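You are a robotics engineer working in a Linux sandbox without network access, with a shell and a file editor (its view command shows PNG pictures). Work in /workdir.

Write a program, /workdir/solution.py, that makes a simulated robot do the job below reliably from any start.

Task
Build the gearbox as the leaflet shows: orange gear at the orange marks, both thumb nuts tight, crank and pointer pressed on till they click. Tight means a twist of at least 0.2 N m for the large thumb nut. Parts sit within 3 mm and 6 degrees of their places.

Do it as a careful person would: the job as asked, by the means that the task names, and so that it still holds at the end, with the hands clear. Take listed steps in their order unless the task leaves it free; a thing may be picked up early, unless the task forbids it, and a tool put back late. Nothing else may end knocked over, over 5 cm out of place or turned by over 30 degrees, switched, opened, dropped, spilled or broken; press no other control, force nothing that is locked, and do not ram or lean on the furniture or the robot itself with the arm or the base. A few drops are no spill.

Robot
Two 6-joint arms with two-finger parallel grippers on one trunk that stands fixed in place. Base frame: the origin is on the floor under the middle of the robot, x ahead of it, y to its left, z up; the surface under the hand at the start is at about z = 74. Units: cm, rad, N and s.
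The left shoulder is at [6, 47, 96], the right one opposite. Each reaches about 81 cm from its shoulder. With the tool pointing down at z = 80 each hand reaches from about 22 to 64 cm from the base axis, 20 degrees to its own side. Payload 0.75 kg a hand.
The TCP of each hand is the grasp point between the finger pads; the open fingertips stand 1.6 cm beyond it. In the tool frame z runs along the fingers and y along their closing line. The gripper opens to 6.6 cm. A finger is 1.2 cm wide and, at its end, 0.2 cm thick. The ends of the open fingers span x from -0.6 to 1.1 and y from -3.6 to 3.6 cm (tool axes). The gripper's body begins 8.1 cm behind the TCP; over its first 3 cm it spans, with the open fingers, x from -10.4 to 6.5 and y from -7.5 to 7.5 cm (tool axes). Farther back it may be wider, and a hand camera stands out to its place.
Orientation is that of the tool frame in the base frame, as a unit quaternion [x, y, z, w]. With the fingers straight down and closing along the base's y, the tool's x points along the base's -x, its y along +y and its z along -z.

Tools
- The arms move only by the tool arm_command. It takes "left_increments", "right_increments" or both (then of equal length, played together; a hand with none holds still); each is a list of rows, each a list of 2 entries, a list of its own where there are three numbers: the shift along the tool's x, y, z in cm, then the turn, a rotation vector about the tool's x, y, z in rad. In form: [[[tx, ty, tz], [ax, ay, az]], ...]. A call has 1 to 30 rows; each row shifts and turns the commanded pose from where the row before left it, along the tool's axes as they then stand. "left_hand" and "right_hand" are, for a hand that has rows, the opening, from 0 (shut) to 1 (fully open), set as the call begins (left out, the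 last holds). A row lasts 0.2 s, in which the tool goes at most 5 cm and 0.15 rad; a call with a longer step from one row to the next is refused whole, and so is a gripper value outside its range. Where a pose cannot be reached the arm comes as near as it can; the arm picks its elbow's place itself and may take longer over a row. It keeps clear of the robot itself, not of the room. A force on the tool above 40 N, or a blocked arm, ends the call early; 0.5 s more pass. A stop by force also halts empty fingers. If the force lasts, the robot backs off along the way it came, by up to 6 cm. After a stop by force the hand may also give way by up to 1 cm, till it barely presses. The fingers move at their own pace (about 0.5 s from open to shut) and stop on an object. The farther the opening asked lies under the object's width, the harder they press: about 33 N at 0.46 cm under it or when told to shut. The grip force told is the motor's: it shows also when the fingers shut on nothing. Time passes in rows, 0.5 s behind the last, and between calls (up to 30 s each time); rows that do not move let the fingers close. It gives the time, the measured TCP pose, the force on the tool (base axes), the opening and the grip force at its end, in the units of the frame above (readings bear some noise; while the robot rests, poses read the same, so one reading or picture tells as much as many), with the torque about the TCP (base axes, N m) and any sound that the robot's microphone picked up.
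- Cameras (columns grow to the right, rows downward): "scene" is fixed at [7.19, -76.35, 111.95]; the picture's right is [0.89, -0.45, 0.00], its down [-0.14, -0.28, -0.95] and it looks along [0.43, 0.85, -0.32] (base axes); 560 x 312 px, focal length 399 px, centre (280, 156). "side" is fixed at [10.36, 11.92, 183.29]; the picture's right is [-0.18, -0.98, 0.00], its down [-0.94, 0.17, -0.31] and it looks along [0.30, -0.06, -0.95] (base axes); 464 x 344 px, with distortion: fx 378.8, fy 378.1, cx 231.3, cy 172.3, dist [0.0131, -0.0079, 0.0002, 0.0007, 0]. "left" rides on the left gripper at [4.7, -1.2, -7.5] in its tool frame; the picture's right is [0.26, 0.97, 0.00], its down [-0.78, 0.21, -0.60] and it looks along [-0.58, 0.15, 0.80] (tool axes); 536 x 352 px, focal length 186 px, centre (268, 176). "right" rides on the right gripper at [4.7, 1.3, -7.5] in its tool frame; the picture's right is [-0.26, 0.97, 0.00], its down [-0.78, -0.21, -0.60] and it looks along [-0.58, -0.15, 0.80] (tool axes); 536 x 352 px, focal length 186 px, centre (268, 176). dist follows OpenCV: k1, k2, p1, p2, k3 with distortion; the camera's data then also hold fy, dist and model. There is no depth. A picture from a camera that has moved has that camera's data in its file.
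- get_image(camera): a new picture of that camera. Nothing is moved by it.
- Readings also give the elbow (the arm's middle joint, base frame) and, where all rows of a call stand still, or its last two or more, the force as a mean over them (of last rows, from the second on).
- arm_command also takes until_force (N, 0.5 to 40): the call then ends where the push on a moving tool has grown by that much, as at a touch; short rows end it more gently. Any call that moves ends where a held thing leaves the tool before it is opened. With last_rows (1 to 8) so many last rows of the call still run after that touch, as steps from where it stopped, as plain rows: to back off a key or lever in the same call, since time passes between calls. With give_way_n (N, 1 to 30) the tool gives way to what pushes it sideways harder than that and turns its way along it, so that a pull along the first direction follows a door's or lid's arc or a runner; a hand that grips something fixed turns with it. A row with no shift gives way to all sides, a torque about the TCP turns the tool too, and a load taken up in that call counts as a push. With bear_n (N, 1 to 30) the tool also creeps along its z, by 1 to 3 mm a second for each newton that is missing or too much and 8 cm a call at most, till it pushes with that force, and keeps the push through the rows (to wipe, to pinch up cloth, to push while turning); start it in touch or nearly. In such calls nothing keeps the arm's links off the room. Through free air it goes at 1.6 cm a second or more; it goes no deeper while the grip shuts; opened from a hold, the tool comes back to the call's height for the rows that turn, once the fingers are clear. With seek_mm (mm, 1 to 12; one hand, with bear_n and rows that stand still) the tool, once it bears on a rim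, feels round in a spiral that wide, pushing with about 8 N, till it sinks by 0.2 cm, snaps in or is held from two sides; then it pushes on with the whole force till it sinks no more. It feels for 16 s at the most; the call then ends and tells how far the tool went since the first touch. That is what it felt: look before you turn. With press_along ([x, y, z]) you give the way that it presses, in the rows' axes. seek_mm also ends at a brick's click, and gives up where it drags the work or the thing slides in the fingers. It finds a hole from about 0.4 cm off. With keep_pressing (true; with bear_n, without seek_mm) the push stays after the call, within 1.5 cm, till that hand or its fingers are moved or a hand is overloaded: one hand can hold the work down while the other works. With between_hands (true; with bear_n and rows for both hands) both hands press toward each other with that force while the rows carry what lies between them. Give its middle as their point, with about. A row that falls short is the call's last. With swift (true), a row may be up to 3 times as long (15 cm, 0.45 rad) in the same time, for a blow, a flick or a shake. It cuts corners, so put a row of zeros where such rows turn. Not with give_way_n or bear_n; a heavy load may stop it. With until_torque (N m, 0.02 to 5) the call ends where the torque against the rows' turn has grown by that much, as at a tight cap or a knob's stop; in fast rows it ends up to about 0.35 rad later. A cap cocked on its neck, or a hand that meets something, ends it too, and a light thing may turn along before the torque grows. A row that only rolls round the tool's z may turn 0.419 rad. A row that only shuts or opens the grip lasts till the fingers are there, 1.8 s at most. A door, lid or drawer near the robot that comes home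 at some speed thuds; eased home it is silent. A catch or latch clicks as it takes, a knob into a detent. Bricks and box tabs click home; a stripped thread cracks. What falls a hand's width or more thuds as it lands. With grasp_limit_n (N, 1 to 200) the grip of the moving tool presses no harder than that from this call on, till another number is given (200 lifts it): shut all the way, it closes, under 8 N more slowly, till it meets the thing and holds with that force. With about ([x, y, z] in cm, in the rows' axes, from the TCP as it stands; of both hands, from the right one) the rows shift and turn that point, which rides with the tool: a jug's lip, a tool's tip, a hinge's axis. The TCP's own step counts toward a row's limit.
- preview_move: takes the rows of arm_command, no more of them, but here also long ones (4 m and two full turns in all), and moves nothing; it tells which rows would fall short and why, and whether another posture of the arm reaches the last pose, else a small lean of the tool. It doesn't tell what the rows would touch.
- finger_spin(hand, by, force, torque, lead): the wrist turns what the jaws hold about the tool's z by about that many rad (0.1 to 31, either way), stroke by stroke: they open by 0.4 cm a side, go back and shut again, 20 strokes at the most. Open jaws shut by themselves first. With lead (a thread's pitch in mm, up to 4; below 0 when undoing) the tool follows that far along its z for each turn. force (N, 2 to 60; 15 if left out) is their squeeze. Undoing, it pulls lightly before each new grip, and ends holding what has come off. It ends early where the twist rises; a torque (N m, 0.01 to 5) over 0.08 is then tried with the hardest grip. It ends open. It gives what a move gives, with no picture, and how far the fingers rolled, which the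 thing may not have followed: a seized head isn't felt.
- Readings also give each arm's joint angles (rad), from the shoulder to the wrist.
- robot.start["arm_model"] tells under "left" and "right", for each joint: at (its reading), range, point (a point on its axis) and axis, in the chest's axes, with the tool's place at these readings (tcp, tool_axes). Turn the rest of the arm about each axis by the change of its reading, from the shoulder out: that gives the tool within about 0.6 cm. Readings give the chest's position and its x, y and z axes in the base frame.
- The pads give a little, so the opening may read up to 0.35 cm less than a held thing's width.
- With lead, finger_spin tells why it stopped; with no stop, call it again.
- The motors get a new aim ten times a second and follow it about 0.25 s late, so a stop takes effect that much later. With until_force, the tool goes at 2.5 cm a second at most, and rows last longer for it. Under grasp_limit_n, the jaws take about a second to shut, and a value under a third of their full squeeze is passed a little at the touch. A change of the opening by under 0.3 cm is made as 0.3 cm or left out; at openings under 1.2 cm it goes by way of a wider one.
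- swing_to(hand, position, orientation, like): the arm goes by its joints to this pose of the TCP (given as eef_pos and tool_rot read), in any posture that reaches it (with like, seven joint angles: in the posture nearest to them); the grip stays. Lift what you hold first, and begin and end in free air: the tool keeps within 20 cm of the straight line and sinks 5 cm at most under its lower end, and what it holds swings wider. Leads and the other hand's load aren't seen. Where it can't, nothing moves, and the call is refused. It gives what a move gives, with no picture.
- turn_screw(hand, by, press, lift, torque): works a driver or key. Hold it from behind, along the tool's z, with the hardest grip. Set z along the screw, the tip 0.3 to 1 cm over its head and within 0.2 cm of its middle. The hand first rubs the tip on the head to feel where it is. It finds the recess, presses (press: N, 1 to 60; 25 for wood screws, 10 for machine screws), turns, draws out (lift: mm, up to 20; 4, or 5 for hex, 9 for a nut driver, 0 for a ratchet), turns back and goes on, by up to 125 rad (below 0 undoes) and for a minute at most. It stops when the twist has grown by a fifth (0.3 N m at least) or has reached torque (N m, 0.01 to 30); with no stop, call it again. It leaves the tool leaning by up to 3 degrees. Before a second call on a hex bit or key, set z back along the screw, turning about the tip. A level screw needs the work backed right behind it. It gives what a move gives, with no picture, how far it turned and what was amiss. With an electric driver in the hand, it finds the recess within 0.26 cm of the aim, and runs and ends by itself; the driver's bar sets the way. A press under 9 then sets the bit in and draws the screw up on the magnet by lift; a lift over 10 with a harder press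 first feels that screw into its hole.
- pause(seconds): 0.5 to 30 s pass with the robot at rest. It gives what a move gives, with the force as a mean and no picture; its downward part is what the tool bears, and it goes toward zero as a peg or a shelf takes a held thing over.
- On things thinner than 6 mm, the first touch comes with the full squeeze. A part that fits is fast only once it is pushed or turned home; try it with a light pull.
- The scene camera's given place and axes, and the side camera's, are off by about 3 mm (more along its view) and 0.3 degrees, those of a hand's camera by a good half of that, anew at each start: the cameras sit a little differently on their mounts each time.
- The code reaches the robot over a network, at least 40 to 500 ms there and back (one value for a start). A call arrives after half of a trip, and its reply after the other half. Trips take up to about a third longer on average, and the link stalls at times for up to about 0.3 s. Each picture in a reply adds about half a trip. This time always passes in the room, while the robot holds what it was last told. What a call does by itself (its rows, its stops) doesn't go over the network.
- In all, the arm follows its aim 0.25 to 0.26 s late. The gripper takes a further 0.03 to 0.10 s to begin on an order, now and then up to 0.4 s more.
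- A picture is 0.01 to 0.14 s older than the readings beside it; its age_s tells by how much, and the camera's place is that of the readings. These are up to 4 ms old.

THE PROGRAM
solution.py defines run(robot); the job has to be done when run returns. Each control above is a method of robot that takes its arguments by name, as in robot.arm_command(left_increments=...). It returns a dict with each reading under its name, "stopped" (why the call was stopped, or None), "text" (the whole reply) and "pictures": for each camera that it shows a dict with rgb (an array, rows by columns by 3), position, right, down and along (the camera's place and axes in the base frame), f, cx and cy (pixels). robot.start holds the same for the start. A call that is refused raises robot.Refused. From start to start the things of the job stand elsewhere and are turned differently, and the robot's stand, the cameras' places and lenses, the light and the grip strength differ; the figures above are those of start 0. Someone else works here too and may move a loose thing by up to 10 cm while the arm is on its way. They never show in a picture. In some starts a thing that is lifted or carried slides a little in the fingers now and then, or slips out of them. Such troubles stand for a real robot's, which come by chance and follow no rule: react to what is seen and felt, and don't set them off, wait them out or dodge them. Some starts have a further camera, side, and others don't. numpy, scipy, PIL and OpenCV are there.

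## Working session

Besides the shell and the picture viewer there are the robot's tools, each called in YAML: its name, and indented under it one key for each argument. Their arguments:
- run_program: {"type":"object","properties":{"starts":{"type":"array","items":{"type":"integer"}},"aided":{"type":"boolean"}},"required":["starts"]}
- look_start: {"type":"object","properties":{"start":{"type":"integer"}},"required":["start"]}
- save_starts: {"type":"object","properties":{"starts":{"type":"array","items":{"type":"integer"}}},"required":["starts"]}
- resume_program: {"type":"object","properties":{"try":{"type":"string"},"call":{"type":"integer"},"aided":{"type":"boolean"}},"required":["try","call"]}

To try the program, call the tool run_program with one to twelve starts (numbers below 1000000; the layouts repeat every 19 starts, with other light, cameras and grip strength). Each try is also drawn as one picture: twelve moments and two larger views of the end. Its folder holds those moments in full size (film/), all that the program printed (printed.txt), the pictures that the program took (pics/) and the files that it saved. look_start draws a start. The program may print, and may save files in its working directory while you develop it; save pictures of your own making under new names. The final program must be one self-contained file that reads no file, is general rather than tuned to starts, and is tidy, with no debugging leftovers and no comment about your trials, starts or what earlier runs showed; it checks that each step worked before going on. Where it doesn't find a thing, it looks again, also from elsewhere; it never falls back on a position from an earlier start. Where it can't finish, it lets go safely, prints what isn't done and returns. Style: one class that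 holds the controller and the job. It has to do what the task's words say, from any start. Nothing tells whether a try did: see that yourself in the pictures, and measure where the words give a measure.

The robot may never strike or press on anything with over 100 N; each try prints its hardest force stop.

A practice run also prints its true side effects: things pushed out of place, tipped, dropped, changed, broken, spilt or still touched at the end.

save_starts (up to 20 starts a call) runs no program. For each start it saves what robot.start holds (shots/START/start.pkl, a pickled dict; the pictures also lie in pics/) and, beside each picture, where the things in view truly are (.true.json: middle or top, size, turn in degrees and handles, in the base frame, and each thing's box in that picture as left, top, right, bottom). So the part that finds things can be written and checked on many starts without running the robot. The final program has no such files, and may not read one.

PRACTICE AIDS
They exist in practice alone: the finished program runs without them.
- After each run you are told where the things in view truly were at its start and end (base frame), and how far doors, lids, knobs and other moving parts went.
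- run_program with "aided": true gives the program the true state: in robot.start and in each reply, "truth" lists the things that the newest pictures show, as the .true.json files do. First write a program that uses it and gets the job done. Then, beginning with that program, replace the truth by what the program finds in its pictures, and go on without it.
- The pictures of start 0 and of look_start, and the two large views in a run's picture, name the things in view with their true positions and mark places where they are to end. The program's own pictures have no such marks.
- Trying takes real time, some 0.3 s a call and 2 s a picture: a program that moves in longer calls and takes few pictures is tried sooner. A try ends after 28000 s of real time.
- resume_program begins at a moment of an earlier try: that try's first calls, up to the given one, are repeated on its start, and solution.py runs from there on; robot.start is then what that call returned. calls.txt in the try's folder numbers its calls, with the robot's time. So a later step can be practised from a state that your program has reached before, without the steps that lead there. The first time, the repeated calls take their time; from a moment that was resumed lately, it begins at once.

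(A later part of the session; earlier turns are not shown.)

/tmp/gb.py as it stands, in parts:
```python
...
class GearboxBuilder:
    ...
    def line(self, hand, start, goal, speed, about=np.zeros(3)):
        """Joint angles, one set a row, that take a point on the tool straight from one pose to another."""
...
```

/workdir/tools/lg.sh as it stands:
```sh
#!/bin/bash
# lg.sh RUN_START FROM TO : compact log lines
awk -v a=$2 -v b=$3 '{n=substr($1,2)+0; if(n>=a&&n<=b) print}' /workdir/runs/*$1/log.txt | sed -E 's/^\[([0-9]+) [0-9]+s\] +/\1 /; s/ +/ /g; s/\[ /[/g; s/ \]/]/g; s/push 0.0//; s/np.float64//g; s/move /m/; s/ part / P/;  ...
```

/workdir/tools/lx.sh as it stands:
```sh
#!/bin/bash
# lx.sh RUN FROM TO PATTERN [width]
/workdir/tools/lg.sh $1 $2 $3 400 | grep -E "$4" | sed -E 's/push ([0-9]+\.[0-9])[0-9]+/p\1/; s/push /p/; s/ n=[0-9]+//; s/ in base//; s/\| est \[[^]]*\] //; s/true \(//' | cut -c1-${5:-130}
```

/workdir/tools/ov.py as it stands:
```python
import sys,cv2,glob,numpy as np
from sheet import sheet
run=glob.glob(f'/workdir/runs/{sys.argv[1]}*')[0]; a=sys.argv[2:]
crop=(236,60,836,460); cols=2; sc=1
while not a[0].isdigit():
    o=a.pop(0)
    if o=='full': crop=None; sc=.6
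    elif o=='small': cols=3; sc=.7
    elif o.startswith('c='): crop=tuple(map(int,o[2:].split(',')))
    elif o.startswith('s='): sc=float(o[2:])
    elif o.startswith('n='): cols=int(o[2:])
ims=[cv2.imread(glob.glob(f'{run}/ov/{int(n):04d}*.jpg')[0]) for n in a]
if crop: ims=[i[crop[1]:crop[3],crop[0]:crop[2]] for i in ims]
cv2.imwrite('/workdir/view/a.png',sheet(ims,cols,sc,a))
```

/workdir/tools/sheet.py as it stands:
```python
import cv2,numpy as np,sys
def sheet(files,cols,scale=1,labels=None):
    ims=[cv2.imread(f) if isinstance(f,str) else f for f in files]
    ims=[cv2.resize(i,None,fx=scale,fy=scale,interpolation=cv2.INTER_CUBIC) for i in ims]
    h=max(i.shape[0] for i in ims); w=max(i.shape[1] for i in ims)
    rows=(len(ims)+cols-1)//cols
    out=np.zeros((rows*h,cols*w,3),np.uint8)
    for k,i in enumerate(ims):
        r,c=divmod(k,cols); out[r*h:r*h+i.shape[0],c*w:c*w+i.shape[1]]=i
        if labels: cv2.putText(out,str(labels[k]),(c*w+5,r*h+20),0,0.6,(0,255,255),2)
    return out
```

```bash
cd /workdir/tools; ./lx.sh 039_start109 545 760 "TAKE|in hand|look|part|P\[|work|PRINT|RELEASE|DONE|STEP" 120 | grep -vE "look [lr] *$" | head -120
```

```text
545 mr e[0.5 0.1 0.5] F [4 4 -0]  P[10.2 0.05 10.3] [0 -0]
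546 look r slee:0.8
547 mr e[-0.6 0.6 1.2] F [4 6 0]  P[10.11 -0.06 10.07] [0 -0]
548 mr e[-1 0 0.1] F [1 1 1]  P[10.19 -0.12 9.65] [0 0]
549 mr e[-1 0.1 0.6] F [0 1 1]  P[10.17 -0.1 9.4] [0 -0]
550 mr e[0.2 0.1 0.6] F [-5 -4 1]  P[10.18 0.03 9.26] [0 -0]
551 look r slee:0.8
552 mr e[3.9 4.2 17.6] F [-0 -2 17]  P[9.66 0.5 9.18] [0.03 -0.02]
552 work 0.0 0.1
553 mr e[0.2 -1.1 0.1] F [-3 -4 2] p2.0 P[10.31 0.01 9.14] [0 -0]
554 mr e[3.4 3.5 18] F [-0 -2 17]  P[9.74 0.47 9.16] [0.02 -0.02]
554 work 0.0 0.2
555 mr e[-0.2 -0.5 0.4] F [-4 -4 2] p2.0 P[10.26 -0.02 9.15] [-0 -0]
556 mr e[2.7 3.4 17.9] F [-1 -2 16]  P[9.75 0.39 9.16] [0.02 -0.02]
556 work 0.0 0.3
557 mr e[-0.8 -0.7 0.4] F [-4 -4 2] p2.0 P[10.26 -0.1 9.15] [0 -0]
558 mr e[2.1 3.1 17.7] F [-2 -3 17]  P[9.76 0.31 9.14] [0.02 -0.02]
559 mr e[1.9 2 3.1] F [-4 -4 2]  P[9.98 0.22 9.16] [0.01 -0]
559 work 0.0 0.1
560 mr e[0 -0.1 0.5] F [-2 -3 2] p2.0 P[10.21 0.01 9.16] [-0 -0]
561 mr e[1.5 1.2 2.8] F [-4 -4 2]  P[10.06 0.16 9.15] [0.01 -0]
561 work 0.0 0.2
562 mr e[-0.3 -0.7 0.5] F [-3 -3 3] p2.0 P[10.26 -0.03 9.16] [0 -0]
563 mr e[0.4 1.3 2.9] F [-2 -3 2]  P[10.02 0.05 9.15] [0.01 -0]
563 work 0.0 0.3
564 mr e[-0.8 -2.1 -2.8] F [-3 -4 -1] p2.0 P[10.42 -0.13 8.83] [-0 0]
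565 mr e[-0.4 -2 -1.1] F [-4 -5 1]  P[10.42 -0.1 8.42] [-0 0.01]
566 mr e[-0.3 -2.3 -0.9] F [-1 -3 3]  P[10.48 -0.09 8.14] [-0.01 0.01]
567 mr e[-0.4 -2.4 -0.2] F [-1 -3 3]  P[10.48 -0.09 7.91] [-0.01 0.01]
568 mr e[-0.8 -2.3 -0.2] F [-2 -3 2]  P[10.47 -0.15 7.6] [-0.01 0.01]
569 mr e[-0.9 -3 -4.2] F [1 -2 2]  P[10.55 -0.15 6.9] [-0.01 0.01]
570 mr e[-1.1 -3 -1.4] F [-4 -7 2]  P[10.55 -0.17 6.88] [-0.01 0.01]
571 mr e[-0 -3.3 -0.1] F [-4 -6 2]  P[10.58 -0.07 6.71] [-0.01 0.01]
572 mr e[-0.1 -3.9 -1.2] F [-1 -4 2]  P[10.64 -0.09 6.3] [-0.01 0.01]
573 mr e[-0.5 -4 -2.7] F [-1 -4 2]  P[10.66 -0.16 5.85] [-0.01 0.01]
574 mr e[-0.5 -4.1 0.2] F [1 -2 -0]  P[10.66 -0.14 5.84] [-0.01 0.01]
575 mr e[-0.2 -4.6 -2.2] F [-3 -6 2]  P[10.72 -0.12 5.3] [-0.01 0.01]
576 mr e[0.6 -4.9 -1.1] F [-1 -4 2]  P[10.75 -0.01 5.11] [-0.01 0.01]
577 mr e[4 -5.2 0.1] F [-2 -6 2]  P[10.78 0.37 4.93] [-0.01 -0]
578 mr e[4.1 -5 1.4] F [-2 -5 4]  P[10.75 0.38 4.76] [-0 0]
578 PRINT Setback: the sleeve did not go down its stud; trying again.
579 mr e[0.3 0.1 0.4] F [1 1 1]  P[12.38 -12.89 2.16] [0 -0.01]
580 look r slee:0.9
581 mr e[1.1 0.9 1.4] F [2 3 -2]  P[12.31 -12.81 0.83] [0 -0]
582 look r slee:0.9
583 mr e[0.2 0.4 0.6] F [1 0 1]  P[12.33 -12.92 0.74] [0.01 0]
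584 look r slee:0.9
585 mr e[-0.8 -0.7 0.1] F [-2 -2 0]  P[12.48 -13.04 0.56] [-0 0]
586 mr e[-0.3 0.2 -0.6] F [-2 -3 2]  P[12.39 -12.97 0.25] [0 0]
587 mr e[-0.4 0.1 -0.1] F [-0 1 1]  P[12.38 -12.98 0.05] [0 0]
588 mr e[-1.2 -0.9 -0.1] F [-1 -2 0]  P[12.5 -13.09 -0.2] [-0 0.01]
589 mr e[-1.1 -0.7 -0.4] F [-1 -0 0]  P[12.48 -13.08 -0.46] [-0 0.01]
589 RELEASE sleeve [12.48 -13.08 -0.46] axis [-0.003 0.006] | [31.5, -10.4, 76.6], 2, [74.1, 79.1])
591 TAKE sleeve right cost 0.4 grip 8.0 final True at [31.9 -10.1 76.1] tilt 0
599 mr e[-0.6 0.9 0] F [-1 0 -2]  P[12.63 -13.53 2.26] [0.04 0.01]
600 look r slee:1.0
600 in hand [-0.09 -0.01 0.15] [0.05 -0.01] open 1.5
601 mr e[0.5 -0.3 -1] F [-0 1 1]  P[10.29 -0.03 11.84] [-0 0]
602 look r slee:0.5
603 mr e[0.1 0.1 0.6] F [5 5 0]  P[10.2 -0.01 10.31] [-0 0]
604 look r slee:0.6
605 mr e[0.3 0.1 -0.2] F [-3 -3 -1]  P[10.17 0.03 10.24] [0.01 -0]
606 look r slee:0.6
607 mr e[0.5 -1.3 -0.2] F [-3 -4 -0]  P[10.33 0.02 10.24] [0 0]
608 look r gree:0.7 slee:0.7
609 mr e[0 -0 0.2] F [6 4 -0]  P[10.2 -0.02 10.28] [0 0]
610 look r gree:0.7 slee:0.7
611 mr e[0.1 -1.1 1] F [4 4 -0]  P[10.3 -0.01 10] [0 0]
612 mr e[-0.6 -1.2 -1.1] F [-0 -1 2]  P[10.31 -0.07 9.49] [0 -0]
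613 mr e[0.8 -0.9 1.9] F [-4 -3 2]  P[10.29 0.09 9.49] [0 -0]
614 mr e[1 0.9 2.7] F [-4 -4 2]  P[10.08 0.11 9.48] [0.01 -0]
614 work 0.0 0.09
615 mr e[-0 0.3 0.5] F [-2 -4 1] p2.0 P[10.18 0 9.49] [-0 -0]
616 mr e[-0 0.8 3] F [4 3 -0]  P[10.09 -0 9.5] [0.01 -0]
616 work 0.0 0.18
617 mr e[-0.2 -0.4 0.3] F [-3 -4 1] p2.0 P[10.26 -0.05 9.49] [-0 0]
618 mr e[-0.2 1.1 2.7] F [5 4 1]  P[10.04 -0.01 9.48] [0.01 -0]
618 work 0.0 0.27
619 mr e[0.3 -0.9 0.8] F [-4 -4 3] p2.0 P[10.28 0.03 9.51] [0 -0]
620 mr e[1 1.1 2.7] F [-4 -4 2]  P[10.06 0.11 9.49] [0.01 -0]
621 look r slee:0.7
622 mr e[-0 0 1.8] F [-0 -0 -2]  P[10.01 0.12 10.49] [0 0]
623 mr e[0.1 0.4 0.8] F [4 4 1]  P[10.15 0.03 10.33] [0 -0.01]
624 look r slee:0.7
625 mr e[-0.1 -0.2 2] F [4 4 -0]  P[10.21 0.01 10.2] [0 -0.01]
625 work 0.0 0.09
626 mr e[-1.1 -1.3 -3.1] F [-2 -3 -0] p2.0 P[10.35 -0.14 9.85] [-0 0]
627 mr e[-0.2 0.2 -0.3] F [-2 -3 0]  P[10.18 -0.04 9.53] [0 0]
628 mr e[0.7 0.9 1.4] F [1 2 9]  P[10.09 0.09 9.4] [0.01 -0.01]
628 work 0.0 0.18
629 mr e[-0.3 -0.2 0.5] F [-4 -4 4] p2.0 P[10.23 -0.05 9.41] [-0 0]
630 mr e[0 0.1 2.1] F [3 4 2]  P[10.18 -0.01 9.41] [0 -0]
630 work 0.0 0.27
631 mr e[-0 -0.9 0.4] F [-4 -5 2] p2.0 P[10.3 -0.02 9.41] [-0 0]
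632 mr e[0.9 0.5 2.4] F [2 0 -1]  P[10.14 0.11 9.44] [0 -0.01]
633 look r slee:0.8
634 mr e[-0.7 0.3 0.6] F [-1 -1 -2]  P[10.08 0.02 10.36] [-0.01 0.01]
635 mr e[-0.5 0.4 0.7] F [4 4 0]  P[10.18 -0.05 10.32] [-0 -0]
636 look r slee:0.8
637 mr e[0 -0.1 0.8] F [4 4 -1]  P[10.22 -0.03 10.06] [-0 0]
638 mr e[-0.8 -0.8 -2] F [-1 -1 0]  P[10.28 -0.12 9.48] [-0 0]
639 mr e[0.3 0.1 -0.1] F [-1 -1 1]  P[10.19 0.03 9.37] [0 -0]
640 mr e[0.7 0.5 1.2] F [0 0 6]  P[10.14 0.07 9.32] [0 -0]
640 work 0.0 0.09
641 mr e[0 -0.3 0.4] F [-4 -3 2] p2.0 P[10.24 -0 9.32] [-0 -0]
642 mr e[0.6 1.6 2.2] F [4 4 -0]  P[10.02 0.08 9.42] [0 -0]
642 work 0.0 0.18
643 mr e[-0.8 -0.8 -0.6] F [-3 -4 1] p2.0 P[10.3 -0.11 9.31] [-0.01 0]
644 mr e[0.5 0.8 2.7] F [3 2 -2]  P[10.1 0.07 9.47] [0 -0]
644 work 0.0 0.27
645 mr e[-0.8 -1.1 -1.1] F [-2 -3 0] p2.0 P[10.31 -0.11 9.32] [-0 0]
646 mr e[0 -0.3 1.7] F [1 0 -2]  P[10.22 -0.01 9.37] [0 -0]
647 look r slee:0.8
648 mr e[3.3 3.6 16.8] F [-1 -1 17]  P[9.75 0.44 9.24] [0.02 -0.02]
648 work 0.0 0.1
649 mr e[0 -0.3 0.4] F [-3 -3 2] p2.0 P[10.25 0.03 9.22] [-0 -0.01]
650 mr e[3.1 2.7 17.8] F [-3 -3 16]  P[9.84 0.44 9.22] [0.02 -0.02]
650 work 0.0 0.2
651 mr e[-0.3 -0.5 0.7] F [-4 -4 3] p2.0 P[10.26 -0.05 9.23] [-0 0]
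652 mr e[1.6 2.1 5.1] F [1 0 6]  P[9.96 0.2 7.96] [0.01 -0.01]
```

```bash
cd /workdir/tools; python ov.py 039_start109 c=386,60,686,420 n=4 546 551 600 602 610 621 633 647; ./lx.sh 039_start109 650 790 "TAKE|in hand|P\[|PRINT|RELEASE|DONE|STEP" 100 | awk 'NR<14 || /TAKE|hand|PRINT|REL|DONE|STEP/'
```

```text
650 mr e[3.1 2.7 17.8] F [-3 -3 16]  P[9.84 0.44 9.22] [0.02 -0.02]
651 mr e[-0.3 -0.5 0.7] F [-4 -4 3] p2.0 P[10.26 -0.05 9.23] [-0 0]
652 mr e[1.6 2.1 5.1] F [1 0 6]  P[9.96 0.2 7.96] [0.01 -0.01]
653 mr e[-0.8 1.5 -0.3] F [-0 -1 -0] p2.0 P[10.03 -0.04 7.88] [0 -0.01]
654 mr e[0.2 3.7 5] F [1 2 4]  P[9.77 0.09 6.6] [0.01 -0.01]
655 mr e[0.1 3.7 2.5] F [1 3 3]  P[9.77 0.07 6.56] [0.01 -0.01]
656 mr e[-0.4 3.5 -0.2] F [-0 1 0] p2.0 P[9.83 0.01 6.49] [0 -0.01]
657 mr e[-0.5 3.6 2.5] F [5 6 -3]  P[9.79 0 6.45] [0.01 -0.01]
658 mr e[-1.4 3.3 -0] F [-0 0 0] p2.0 P[9.85 -0.1 6.4] [0 -0.01]
659 mr e[-1.3 3 2.1] F [1 2 1]  P[9.87 -0.09 6.31] [0 -0.01]
660 mr e[-2.4 2.6 -0.9] F [1 -2 0] p2.0 P[9.91 -0.2 6.18] [0 -0.01]
661 mr e[-2.1 2.5 0.8] F [-2 -2 1]  P[9.92 -0.2 5.96] [0 -0]
662 mr e[-1.8 2.4 2.7] F [-1 1 3]  P[9.92 -0.16 5.86] [0.01 -0]
662 PRINT Setback: the sleeve did not go down its stud; trying again.
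671 RELEASE sleeve [38 15.88 -0.42] axis [-0.002 -0.004] | [61.6, -34.0, 76.5], 4, [74.0, 79.1])
673 TAKE sleeve right cost 0.63 grip 8.0 final True at [62.1 -34 76.1] tilt 0
693 in hand [-0.01 -0.02 -0.07] [-0.01 0] open 1.5
725 PRINT Setback: the sleeve did not go down its stud; trying again.
736 RELEASE sleeve [6.61 -12.5 -0.42] axis [-0.005 -0.002] | [31.8, -4.4, 76.6], 1, [74.1, 79.1])
738 TAKE sleeve right cost 0.75 grip 8.0 final True at [32 -4.1 76.1] tilt 0
751 in hand [-0.05 -0.02 0.04] [0.03 -0.01] open 1.5
771 RELEASE sleeve [10.2 -0.08 2.32] axis [-0.002 0.001] | [44.3, -7.3, 78.6], 1, [76.1, 81.1])
774 DONE 9 in 296 calls sup 0.14 sleeve [10.2 -0 2.15] axis [-0 0] | [44.3, -7.4, 78.6], 0, [76.1, 8
774 === STEP 10 bridge
774 TAKE bridge right cost 1.65 grip 22.0 final True at [51.8 -24.2 75.9] tilt 1
784 in hand [-0.03 -0.01 0.08] [0 0] open 3.55
```

View /workdir/view/a.png

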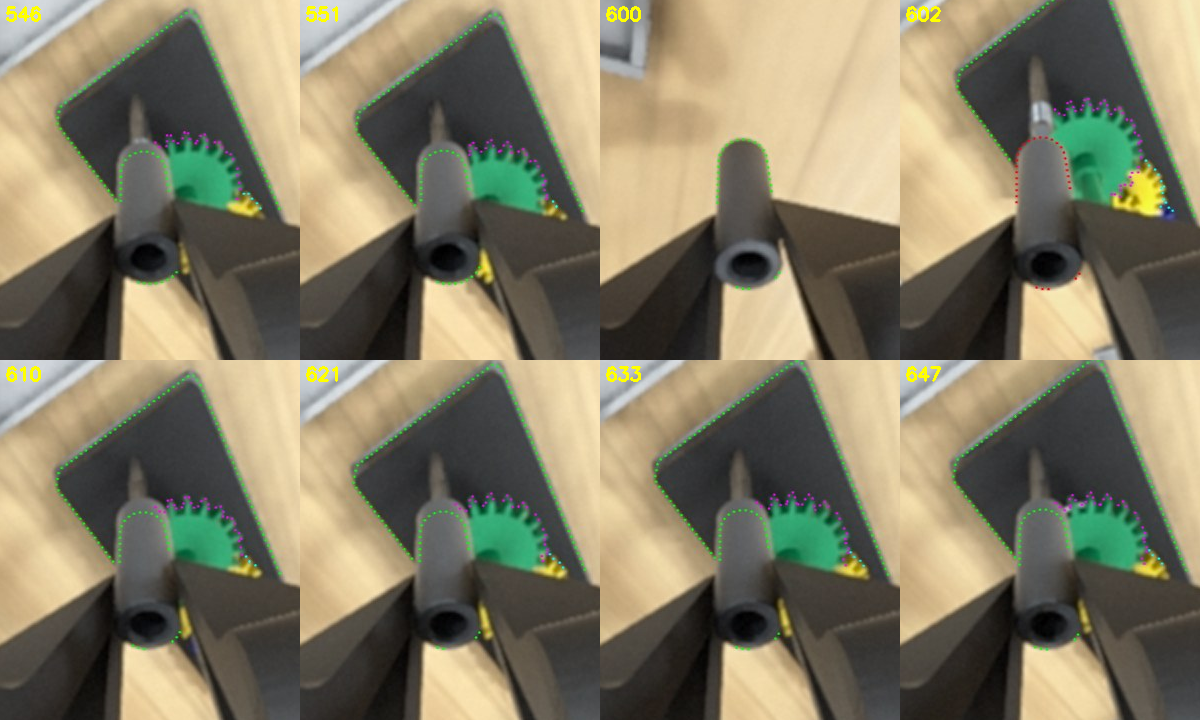

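```bash
cd /workdir/tools; ./lx.sh 039_start108 400 475 "TAKE|in hand|look|INSP|CAND|PRINT|RELEASE|DONE|STEP" 150 | head -60; python ov.py 039_start108 full n=2 409 422 434 457
```

```text
404 RELEASE sleeve [-10.31 -0.16 2.29] axis [0.005 0.004] | [42.7, 4.5, 78.7], 1, [76.2, 81.2])
407 look l slee:0.1
407 DONE 8 in 41 calls sup 0.11 sleeve [-10.2 -0 2.15] axis [-0 0] | [42.7, 4.5, 78.6], 0, [76.1, 81.1])
407 === STEP 9 sleeve
407 TAKE sleeve left cost 3.02 grip 0.0 final False at [29.6 20.2 76.2] tilt 3
409 look l slee:0.0
409 PRINT Setback: the sleeve is not where it was; trying again.
412 look l 
414 look l 
414 CAND sleeve [([22, 22], 0.78), ([21, 28], 0.05), ([47, 23], 0.01)]
416 look l 
418 look l 
420 look l 
420 INSPECT sleeve [21.9 22.3 76.7] -> [([21.9, 22.2, 76.3], 1, (0.74), True, (0.37))]
420 TAKE sleeve left cost 4.41 grip -25.0 final False at [21.9 22.2 76.3] tilt 1
422 look l slee:0.2
422 PRINT Setback: the sleeve is not where it was; trying again.
425 look l 
427 look l 
427 CAND sleeve [([22, 22], 0.44), ([25, 56], 0.18), ([47, 22], 0.04)]
429 look l 
431 look l 
431 INSPECT sleeve [21.9 22.2 76.7] -> [([21.9, 22.1, 76.3], 5, (0.62), False, (0.58))]
431 TAKE sleeve left cost 4.79 grip -25.0 final False at [21.9 22.1 76.3] tilt 5
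434 look l slee:0.0
434 PRINT Setback: the sleeve is not where it was; trying again.
437 look l 
439 look l 
439 CAND sleeve [([22, 22], 0.5), ([25, 56], 0.21), ([47, 23], 0.06)]
441 look l 
443 look l 
443 INSPECT sleeve [21.9 22.3 76.7] -> [([21.9, 22.3, 76.4], 2, (0.73), True, (0.48))]
443 TAKE sleeve left cost 5.05 grip -25.0 final False at [21.9 22.3 76.4] tilt 2
445 look l slee:0.2
445 PRINT Setback: the sleeve is not where it was; trying again.
448 look l 
450 look l 
450 CAND sleeve [([22, 22], 0.45), ([26, 57], 0.1), ([47, 23], 0.01)]
452 look l 
454 look l 
454 INSPECT sleeve [21.8 22.2 76.7] -> [([21.8, 22.3, 76.4], 1, (0.7), True, (0.48))]
454 TAKE sleeve left cost 5.9 grip -25.0 final False at [21.8 22.3 76.4] tilt 1
457 look l slee:0.0
457 PRINT Setback: the sleeve is not where it was; trying again.
460 look l 
462 look l 
462 CAND sleeve [([22, 22], 0.48), ([26, 57], 0.06)]
464 look l 
466 look l 
466 INSPECT sleeve [21.8 22.3 76.7] -> [([21.8, 22.3, 76.4], 2, (0.74), True, (0.48))]
466 TAKE sleeve left cost 6.02 grip 36.0 final False at [21.8 22.3 76.4] tilt 2
468 look l 
470 look l 
472 look l 
475 look l slee:1.0
475 in hand [0.1 -0.01 -0.01] [-0.01 0.01] open 1.47
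```

View /workdir/view/a.png

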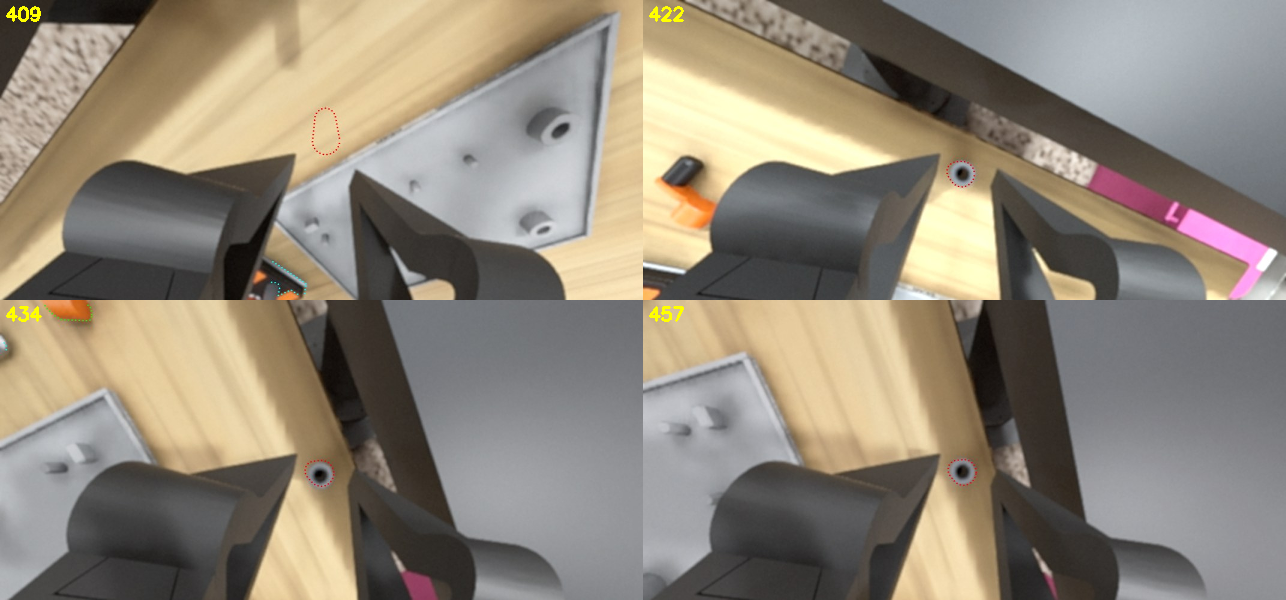

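```bash
cd /workdir/runs; for d in 039_*; do grep -B4 "PRINT" $d/log.txt | grep -v "LOSE" | sed -E 's/^\[([0-9]+) [0-9]+s\] +/\1 /; s/ +/ /g; s/\[ /[/g; s/push 0.0//; s/err \[[^]]*\]//; s/the commanded pose is now the measured one//; s/; trying again//; s/PRINT Setback://' | cut -c1-100 | awk -v d=${d#039_start} '/^--/{print d": "l; l=""; next} {l=l" | "$0} END{if(l)print d": "l}'; done | grep -v sleeve | cut -c1-330
```

```text
104:  | 822 in hand [0.03 -0.02 -0.03] [0.02 0. ] open 2.52 | 823 move l n=27  F [2. -1. 1.]   | 824 !! arm_command stopped in row 6 (right hand): the held thing left the tool;  {'stopped in row 6  | 824  the thumb nut slipped out of the fingers.
105:  | 140 move l n=17  F [-3. 4. 1.] push 2.0 part [-5.93 -0.07 1.77] [-0. 0.01] | 140 work 0.24 0.0 | 141 !! arm_command stopped in row 20 (left hand): the held thing left the tool;  {'stopped in row 20 | 141  the bearing slipped out of the fingers.
105:  | 236 move l n=4  F [-2. 3. 1.]   | 237 look l  | 240 move l n=6  F [1. -1. -2.]   | 240  the fingers missed the bearing.
106:  | 227 move r n=2  F [-2. -2. 0.]   | 228 look r  | 231 move r n=6  F [-1. -0. -2.]   | 231  the fingers missed the bearing.
106:  | 262  the bearing is not where it was.
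106:  | 855 move l n=28  F [3. -1. 1.]   | 856 move r n=22  F [1. -1. 2.]   | 857 look r thum:0.0 bear:0.0 | 857  the bearing is not where it was.
106:  | 1083 move l n=28  F [3. -1. 0.]   | 1084 move r n=22  F [1. 0. 0.]   | 1085 look r thum:0.0 | 1085  the thumb nut is not where it was.
107:  | 361 RELEASE bearing in base [5.96 -0.14 2.77] axis [0.01 0.006] | est [51.67 -0.81 77.16] | true ([5 | 363 move l n=4  F [5. -3. -2.]   | 364 look l brid:0.5 bear:0.1 | 364  the bearing is not where it was.
107:  | 958 move r n=3  F [-1. -1. 1.] push 3.0 tip [6.31 -0.37 10.52] | 960 move r n=3  F [1. 1. -2.]   | 961 look r gree:0.6 brid:0.6 bear:0.0 | 961  the bearing is not where it was.
108:  | 258 move l n=2  F [0. -1. -2.]   | 259 move l n=24  F [-0. -1. 1.]   | 260 look l blue:0.0 gree:0.7 | 260  the blue gear is not where it was.
109:  | 179 move r n=3  F [-8. -12. 3.]  part [-1.72 -0.13 1.94] [-0.01 0.01] | 179 work 0.24 0.0 | 180 !! arm_command stopped in row 13 (right hand): the held thing left the tool;  {'stopped in row 1 | 180  the bearing slipped out of the fingers.
110:  | 224 look r bear:1.0 | 224 in hand [0.03 -0.02 0.04] [0. -0.] open 2.48 | 225 !! arm_command stopped in row 4 (right hand): the held thing left the tool;  {'stopped in row 4  | 225  the bearing slipped out of the fingers.
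110:  | 258 move r n=3  F [-2. -5. 0.]  part [6.01 0.05 1.96] [-0. -0.] | 258 work 0.24 0.0 | 259 !! arm_command stopped in row 17 (right hand): the held thing left the tool;  {'stopped in row 1 | 259  the bearing slipped out of the fingers.
111:  | 260 RELEASE bearing in base [6.27 0.12 3.52] axis [-0.223 -0.674] | est [47.32 4.28 77.8 ] | true ([ | 262 move l n=4  F [2. -2. -1.]   | 263 look l brid:0.6 bear:0.1 | 263  the bearing is not where it was.
111:  | 323 move l n=2  F [0. 0. -2.]   | 324 move l n=10  F [0. -0. 1.]   | 325 look l blue:0.0 | 325  the blue gear is not where it was.
111:  | 575 move l n=17  F [4. -4. -0.] push 2.0 part [-0.01 0.01 9.88] [-0. -0.] | 576 move l n=3  F [-3. 4. 4.]  part [0.04 0.12 9.86] [-0.01 -0.01] | 577 look l brid:0.9 | 578 move l n=3  F [-0. 1. -3.]  part [0.04 0.19 10.23] [0. -0.01] | 578  the bridge did not go over the studs.
111:  | 733 move r n=28  F [3. 0. 1.]   | 734 move l n=27  F [0. -1. 1.]   | 735 look l gree:0.4 bear:0.0 bear:0.1 | 735  the bearing is not where it was.
112:  | 196 RELEASE bearing in base [-5.97 0.15 3.01] axis [-0.015 -0.006] | est [49.78 10.06 77.42] | true  | 198 move l n=4  F [2. -2. -2.]   | 199 look l oran:0.7 bear:0.1 | 199  the bearing is not where it was.
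112:  | 284 RELEASE bearing in base [-1.86 -0.08 3.13] axis [0.009 -0.002] | est [48.79 6.4 77.53] | true ([ | 286 move l n=4  F [1. -2. -2.]   | 287 look l base:0.7 poin:0.0 bear:0.1 | 287  the bearing is not where it was.
112:  | 495 move l n=27  F [2. -1. 0.]   | 496 move r n=23  F [-2. -4. -0.]   | 497 look r gree:0.1 | 497  the green gear is not where it was.
112:  | 716 move l n=3  F [-0. -0. -1.] push 3.0 tip [-5.87 -0.09 10.5 ] | 718 move l n=3  F [0. 1. -2.]   | 719 look l bear:0.1 | 719  the bearing is not where it was.
113:  | 227 move r n=4  F [-1. -1. 1.]  part [6.09 -0.02 1.96] [-0.01 -0. ] | 227 work 0.24 0.0 | 228 !! arm_command stopped in row 22 (right hand): the held thing left the tool;  {'stopped in row 2 | 228  the bearing slipped out of the fingers.
114:  | 271 move l n=5  F [1. -0. 2.]   | 272 look l  | 274 !! arm_command stopped in row 7 (left hand): the held thing left the tool;  {'stopped in row 7 ( | 274  the blue gear slipped out of the fingers.
114:  | 542 look r bear:1.0 | 542 in hand [0.13 -0.01 0.1 ] [-0.01 0. ] open 2.47 | 543 !! arm_command stopped in row 21 (right hand): the held thing left the tool;  {'stopped in row 2 | 543  the bearing slipped out of the fingers.
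114:  | 560 move l n=2  F [2. -4. -2.]   | 561 look l blue:0.1 | 563 !! arm_command stopped in row 6 (left hand): the held thing left the tool;  {'stopped in row 6 ( | 563  the bearing slipped out of the fingers.
114:  | 579 look l gree:0.2 slee:0.4 bear:0.0 | 580 move l n=4  F [0. -1. 1.]   | 581 look l bear:0.0 | 581  the bearing is not where it was.
115:  | 414 look l blue:0.4 | 415 move l n=5  F [0. 0. 1.]   | 416 look l blue:0.3 | 416  the blue gear is not where it was.
```

```bash
cd /workdir/tools; for x in "107 325 375" "112 170 205" "111 228 262"; do set -- $x; echo "== $1"; ./lx.sh 039_start$1 $2 $3 "in hand|P\[|PRINT|RELEASE|DONE|RETRY" 105 | sed -E 's/ m[lr] e\[[^]]*\]//' | paste -sd'|' | sed 's/  */ /g'; done
```

```text
== 107
326 F [1 -3 -1] P[14.52 -15.13 2.14] [0.01 -0]|327 in hand [0.1 0.03 0.14] [0 -0] open 2.48|328 F [0 0 1] P[5.93 0.14 3.96] [-0 -0]|330 F [1 -1 0] P[6.02 -0.02 2.37] [-0 -0]|332 F [-6 4 1] P[5.96 -0.09 2.13] [-0 0]|333 F [6 -6 -1] p2.0 P[5.85 -0.01 2.03] [0.01 -0.01]|334 F [6 -6 -0] p2.0 P[5.9 0.15 2.03] [0 -0.01]|335 F [6 -5 1] p2.0 P[5.91 0 1.96] [0.01 -0.01]|336 F [4 -5 0] p2.0 P[5.91 -0.01 1.95] [0.01 -0.01]|337 F [5 -5 0] p2.0 P[5.95 0.02 1.92] [0.01 -0.01]|338 F [7 -6 -1] p2.0 P[5.95 0.02 1.91] [0 -0.01]|339 F [6 -6 -0] p2.0 P[5.95 0.02 1.91] [0.01 -0.01]|341 F [-0 1 -2] P[5.87 -0.04 2.77] [0.13 0.03]|342 F [5 -4 -2] P[6.02 -0.13 2.43] [0 0]|344 F [4 -5 -2] P[6.04 -0.03 2.47] [-0 -0]|346 F [-3 2 2] P[5.93 -0.05 2.02] [0 -0]|347 F [5 -3 -1] p2.0 P[6.02 0.06 1.95] [0.01 -0.01]|348 F [4 -4 -0] p2.0 P[5.95 0.07 1.94] [0.01 -0]|349 F [6 -5 -2] p2.0 P[5.9 0.03 1.99] [0.01 -0.01]|351 F [1 -1 -3] P[6 -0.1 2.83] [0.04 0.01]|352 F [5 -5 -3] P[5.96 0.08 2.48] [-0 0.01]|354 F [4 -3 -2] P[5.97 -0.01 2.47] [0 0.01]|356 F [0 0 2] P[6.06 -0.04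 1.99] [-0 0]|357 F [5 -3 0] p2.0 P[6.07 0.01 1.95] [0.01 -0.01]|358 F [6 -5 -0] p2.0 P[5.97 0.02 1.98] [0 -0]|359 F [6 -4 -1] p2.0 P[5.93 -0.01 2.06] [0 -0]|361 F [0 0 -2] P[5.96 -0.14 2.77] [0.01 0.01]|361 RELEASE bearing [5.96 -0.14 2.77] axis [0.01 0.006] | [51.8, -0.9, 77.2], 1, [76.8, 77.6])|364 PRINT Setback: the bearing is not where it was; trying again.|369 RETRY bearing lost True stayed True|369 DONE 3 in 78 calls sup 1.0 bearing [6.02 0.04 1.63] axis [0.023 0.003] | [51.9, -1.0, 76.0], 1, [75.6
== 112
171 F [-1 0 0] P[-5.91 0.16 2.47] [-0 -0]|173 F [5 -4 -0] P[-6.04 0.03 2.46] [0 -0]|175 F [-1 1 0] P[-5.91 -0.04 2.31] [-0 0]|177 F [-5 6 1] P[-5.98 0.05 2.12] [-0 -0]|178 F [-4 4 2] p2.0 P[-6.05 -0.05 1.94] [-0 0]|179 F [-5 5 2] p2.0 P[-6.05 -0.1 1.95] [-0 0]|180 F [-5 6 2] p2.0 P[-6.03 -0.06 1.95] [-0.01 0.01]|182 F [4 -4 -1] P[-5.85 0.32 3.23] [-0.02 -0.01]|183 F [0 1 2] P[-5.94 0.02 2.57] [-0 -0]|185 F [-1 1 0] P[-5.93 0.06 2.53] [-0 -0.01]|187 F [-5 4 1] P[-6.07 0.13 2.59] [0 -0.01]|189 F [0 -0 0] P[-6.09 0.04 2.4] [0 -0]|191 F [-1 1 1] P[-6.04 -0.04 2.09] [-0 -0]|192 F [-5 4 1] p2.0 P[-6.06 -0.03 1.95] [-0 0]|193 F [-2 2 4] p2.0 P[-6.06 -0.02 1.95] [-0 -0]|194 F [-5 4 3] p2.0 P[-6.05 -0.06 1.95] [-0 0]|196 F [2 -2 -2] P[-5.97 0.15 3.01] [-0.01 -0.01]|196 RELEASE bearing [-5.97 0.15 3.01] axis [-0.015 -0.006] | [49.9, 10.3, 77.4], 1, [77.0, 77.8])|199 PRINT Setback: the bearing is not where it was; trying again.|204 RETRY bearing lost True stayed True|204 DONE 0 in 89 calls sup 1.0 bearing [-6.04 -0.01 1.7] axis [-0.039 -0.046] | [49.7, 10.5, 76.1], 6, [7
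== 111
228 F [0 0 2] P[6.27 0.12 3.1] [-0.01 -0.01]|230 F [-0 3 3] P[6.27 0.23 3.22] [-0.01 -0]|232 F [-1 3 3] P[6.61 0.25 3.25] [-0.02 -0.01]|233 F [-1 3 3] p2.0 P[5.55 -0.16 2.58] [0 0.02]|234 F [-2 4 4] p2.0 P[5.85 -0.19 2.38] [-0.01 0.02]|235 F [-2 3 6] p2.0 P[6 -0.18 2.34] [-0.01 0.01]|236 F [-2 3 5] p2.0 P[6.01 -0.21 2.32] [-0.01 0.01]|237 F [-2 2 6] p2.0 P[6.01 -0.18 2.31] [-0.01 0.01]|239 F [2 -3 -3] P[6 0.05 2.98] [-0.03 -0.09]|240 F [0 0 -2] P[5.92 -0.05 2.5] [0 0]|242 F [-2 4 3] P[5.92 0.53 3.02] [-0.01 -0.01]|244 F [1 0 1] P[5.8 0.44 2.46] [0 0]|246 F [-1 0 -2] P[5.95 0.09 2.61] [-0.01 0]|248 F [-2 1 5] P[6.21 0.14 2.57] [-0.01 -0]|249 F [-0 2 3] p2.0 P[6.06 -0.08 2.54] [-0.01 0.02]|250 F [-1 1 2] p2.0 P[6.05 -0.09 2.55] [-0.01 0.01]|251 F [-0 1 3] p2.0 P[6.03 -0.12 2.55] [-0.01 0.01]|253 F [2 -3 -2] P[6.11 -0.05 3.37] [-0.01 0.01]|254 F [-1 -1 2] P[6.06 -0.02 2.54] [0 0]|256 F [-2 2 7] P[6.12 0.04 2.44] [0 -0]|257 F [-2 4 5] p2.0 P[6.06 -0.09 2.48] [-0.02 0.01]|258 F [-1 2 5] p2.0 P[6.06 -0.13 2.51] [-0.01 0.01]|260 F [1 -4 -3] P[6.27 0.12 3.52] [-0.22 -0.67]|260 RELEASE bearing [6.27 0.12 3.52] axis [-0.223 -0.674] | [47.4, 4.7, 77.2], 16, [76.4, 78.1])
```

```bash
cd /workdir/tools; for x in "108 1060 1077" "110 1210 1229" "111 1303 1316" "114 1180 1191" "115 1375 1390" "115 1335 1353" "108 1003 1018"; do set -- $x; echo "== $1"; ./lx.sh 039_start$1 $2 $3 "P\[" 105 | sed -E 's/ m[lr] e\[[^]]*\]//; s/F \[[-0-9]+ [-0-9]+ ([-0-9]+)\]/F\1/; s/\] \[.*/]/' | paste -sd'|' | sed 's/  */ /g'; done
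```

```text
== 108
1060 F1 P[-6.1 0.15 10.52]|1062 F1 P[-6.04 -0.13 10.43]|1064 F2 P[-5.97 -0.09 10.56]|1066 F1 P[-5.98 -0.12 10.56]|1068 F2 P[-6.1 -0.07 9.66]|1069 F9 p4.0 P[-6.08 -0.04 9.45]|1071 F9 p4.0 P[-6.03 -0 9.43]|1072 F17 p7.5 P[-6.1 -0.01 9.34]|1073 F10 p8.1 P[-6.06 -0.01 9.38]|1074 F24 p11.6 P[-6.42 0.07 9.03]|1075 F22 p11.5 P[-6.4 0.15 9.19]|1076 F35 p15.0 P[-6.42 0.09 8.98]
== 110
1210 F-3 P[-22.42 -10.4 3.99]|1213 F1 P[-6.05 0.2 12.34]|1215 F1 P[-6.25 0.01 10.67]|1217 F-1 P[-6.11 -0.06 10.73]|1219 F0 P[-6.08 -0.05 10.64]|1221 F1 P[-6.06 -0.06 9.96]|1222 F11 p4.0 P[-6.06 -0.07 9.43]|1224 F13 p4.0 P[-5.93 -0.04 9.42]|1225 F18 p7.5 P[-5.77 -0.31 9.14]|1226 F13 p7.5 P[-5.76 -0.23 9.12]|1227 F17 p8.0 P[-5.75 -0.22 9.11]|1228 F15 p8.0 P[-5.75 -0.21 9.11]
== 111
1305 F1 P[-6.02 0.04 12.16]|1307 F1 P[-6.05 -0.07 10.5]|1309 F-0 P[-6.16 -0.03 10.51]|1311 F1 P[-6.08 0 9.8]|1312 F14 p4.0 P[-6.11 -0.1 9.38]|1314 F12 p4.0 P[-6.08 -0.01 9.36]|1315 F21 p7.5 P[-6 -0.24 9.2]
== 114
1180 F1 P[-5.93 0.13 12.1]|1182 F1 P[-6.1 0.05 10.48]|1184 F-1 P[-5.96 -0.03 10.61]|1186 F1 P[-6.04 -0.01 9.79]|1187 F12 p4.0 P[-6.07 -0.09 9.38]|1189 F10 p4.0 P[-5.95 -0.05 9.39]|1190 F20 p7.5 P[-5.92 -0.2 9.27]
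== 115
1375 F0 P[-6.07 0.09 12.31]|1377 F1 P[-6.34 0.01 10.53]|1379 F-3 P[-6.13 -0.04 10.62]|1381 F1 P[-6.04 0.04 10.92]|1383 F2 P[-6.08 -0 10.62]|1385 F1 P[-6.14 -0.05 9.85]|1386 F12 p4.0 P[-6.05 -0.12 9.37]|1388 F10 p4.0 P[-5.98 0.03 9.38]|1389 F20 p7.5 P[-5.96 -0.36 9.04]
== 115
1335 F-1 P[5.91 0.12 10.75]|1337 F-1 P[5.89 0.03 10.8]|1339 F-1 P[5.88 0.02 10.8]|1341 F0 P[5.9 -0.08 10.83]|1343 F2 P[5.92 -0.06 10.09]|1344 F1 p4.0 P[5.94 -0.05 9.57]|1345 F0 p3.0 P[5.97 -0.04 9.47]|1346 F-0 p3.0 P[6 0.03 9.48]|1347 F0 p3.5 P[5.99 0.04 9.35]|1349 F5 p4.0 P[6.02 -0 9.34]|1350 F12 p7.5 P[6.04 -0.01 9.29]|1351 F8 p11.0 P[5.95 -0.07 9.31]|1352 F15 p14.5 P[5.96 -0.02 9.19]
== 108
1003 F1 P[5.87 -0.05 11.96]|1005 F-0 P[5.89 -0.01 10.62]|1007 F1 P[5.95 0.05 10.13]|1008 F5 p4.0 P[5.98 0.11 10.04]|1009 F0 p4.0 P[5.97 0.12 9.99]|1010 F2 p4.5 P[5.99 0.13 9.86]|1011 F1 p5.0 P[5.97 0.1 9.6]|1012 F3 p5.2 P[5.95 0.06 9.39]|1014 F1 p4.0 P[6.07 0.17 9.35]|1015 F3 p4.7 P[6.08 0.19 9.33]|1016 F5 p8.0 P[5.93 0.11 9.29]|1017 F5 p8.0 P[5.93 0.12 9.3]
```

```bash
cd /workdir/tools; cat > perr.py <<'E'
import sys,re,numpy as np,cv2,glob
rows=[]
for run in sys.argv[1:]:
    im=np.full((130,1400,3),255,np.uint8); cv2.line(im,(0,65),(1400,65),(200,200,200))
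    ims={'l':im.copy(),'r':im.copy()}
    for l in open(glob.glob(f'/workdir/runs/*{run}/log.txt')[-1]):
        m=re.match(r'\[(\d+) \d+s\]\s+move (.) n=(\d+) err \[([^\]]*)\].*push 0.0',l)
        n=int(l[1:].split()[0]) if l.startswith('[') else 0
        if m and int(m[3])>=7:
            e=np.array(m[4].split(),float)
            for v,c in zip(e,[(0,0,255),(0,170,0),(255,0,0)]): cv2.circle(ims[m[2]],(n,int(65-v*10)),2,c,-1)
        if 'swing_to' in l or 'DESYNC' in l or 'stopped in' in l:
            for i in ims.values(): cv2.line(i,(n,0),(n,12),(0,0,0) if 'swing' in l else (255,0,255))
    for k,i in ims.items(): cv2.putText(i,run+k,(5,125),0,.5,(0,0,0)); cv2.line(i,(0,129),(1400,129),(0,0,0)); rows.append(i)
cv2.imwrite('/workdir/view/a.png',np.vstack(rows))
E
python perr.py 039_start107 039_start104 039_start109 039_start111; grep -h DESYNC ../runs/039*/log.txt | wc -l;  grep -E "DESYNC|swing_to|stopped in" ../runs/039_start107/log.txt | cut -c1-150
```

```text
3
[565 974s] DESYNC right 0.008 1.06
[567 976s] DESYNC right 0.015 1.21
[883 1401s]   !! arm_command stopped in row 4 (left hand): the force on the tool passed its limit at 43 N (the readings are from after the stop); the 
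```

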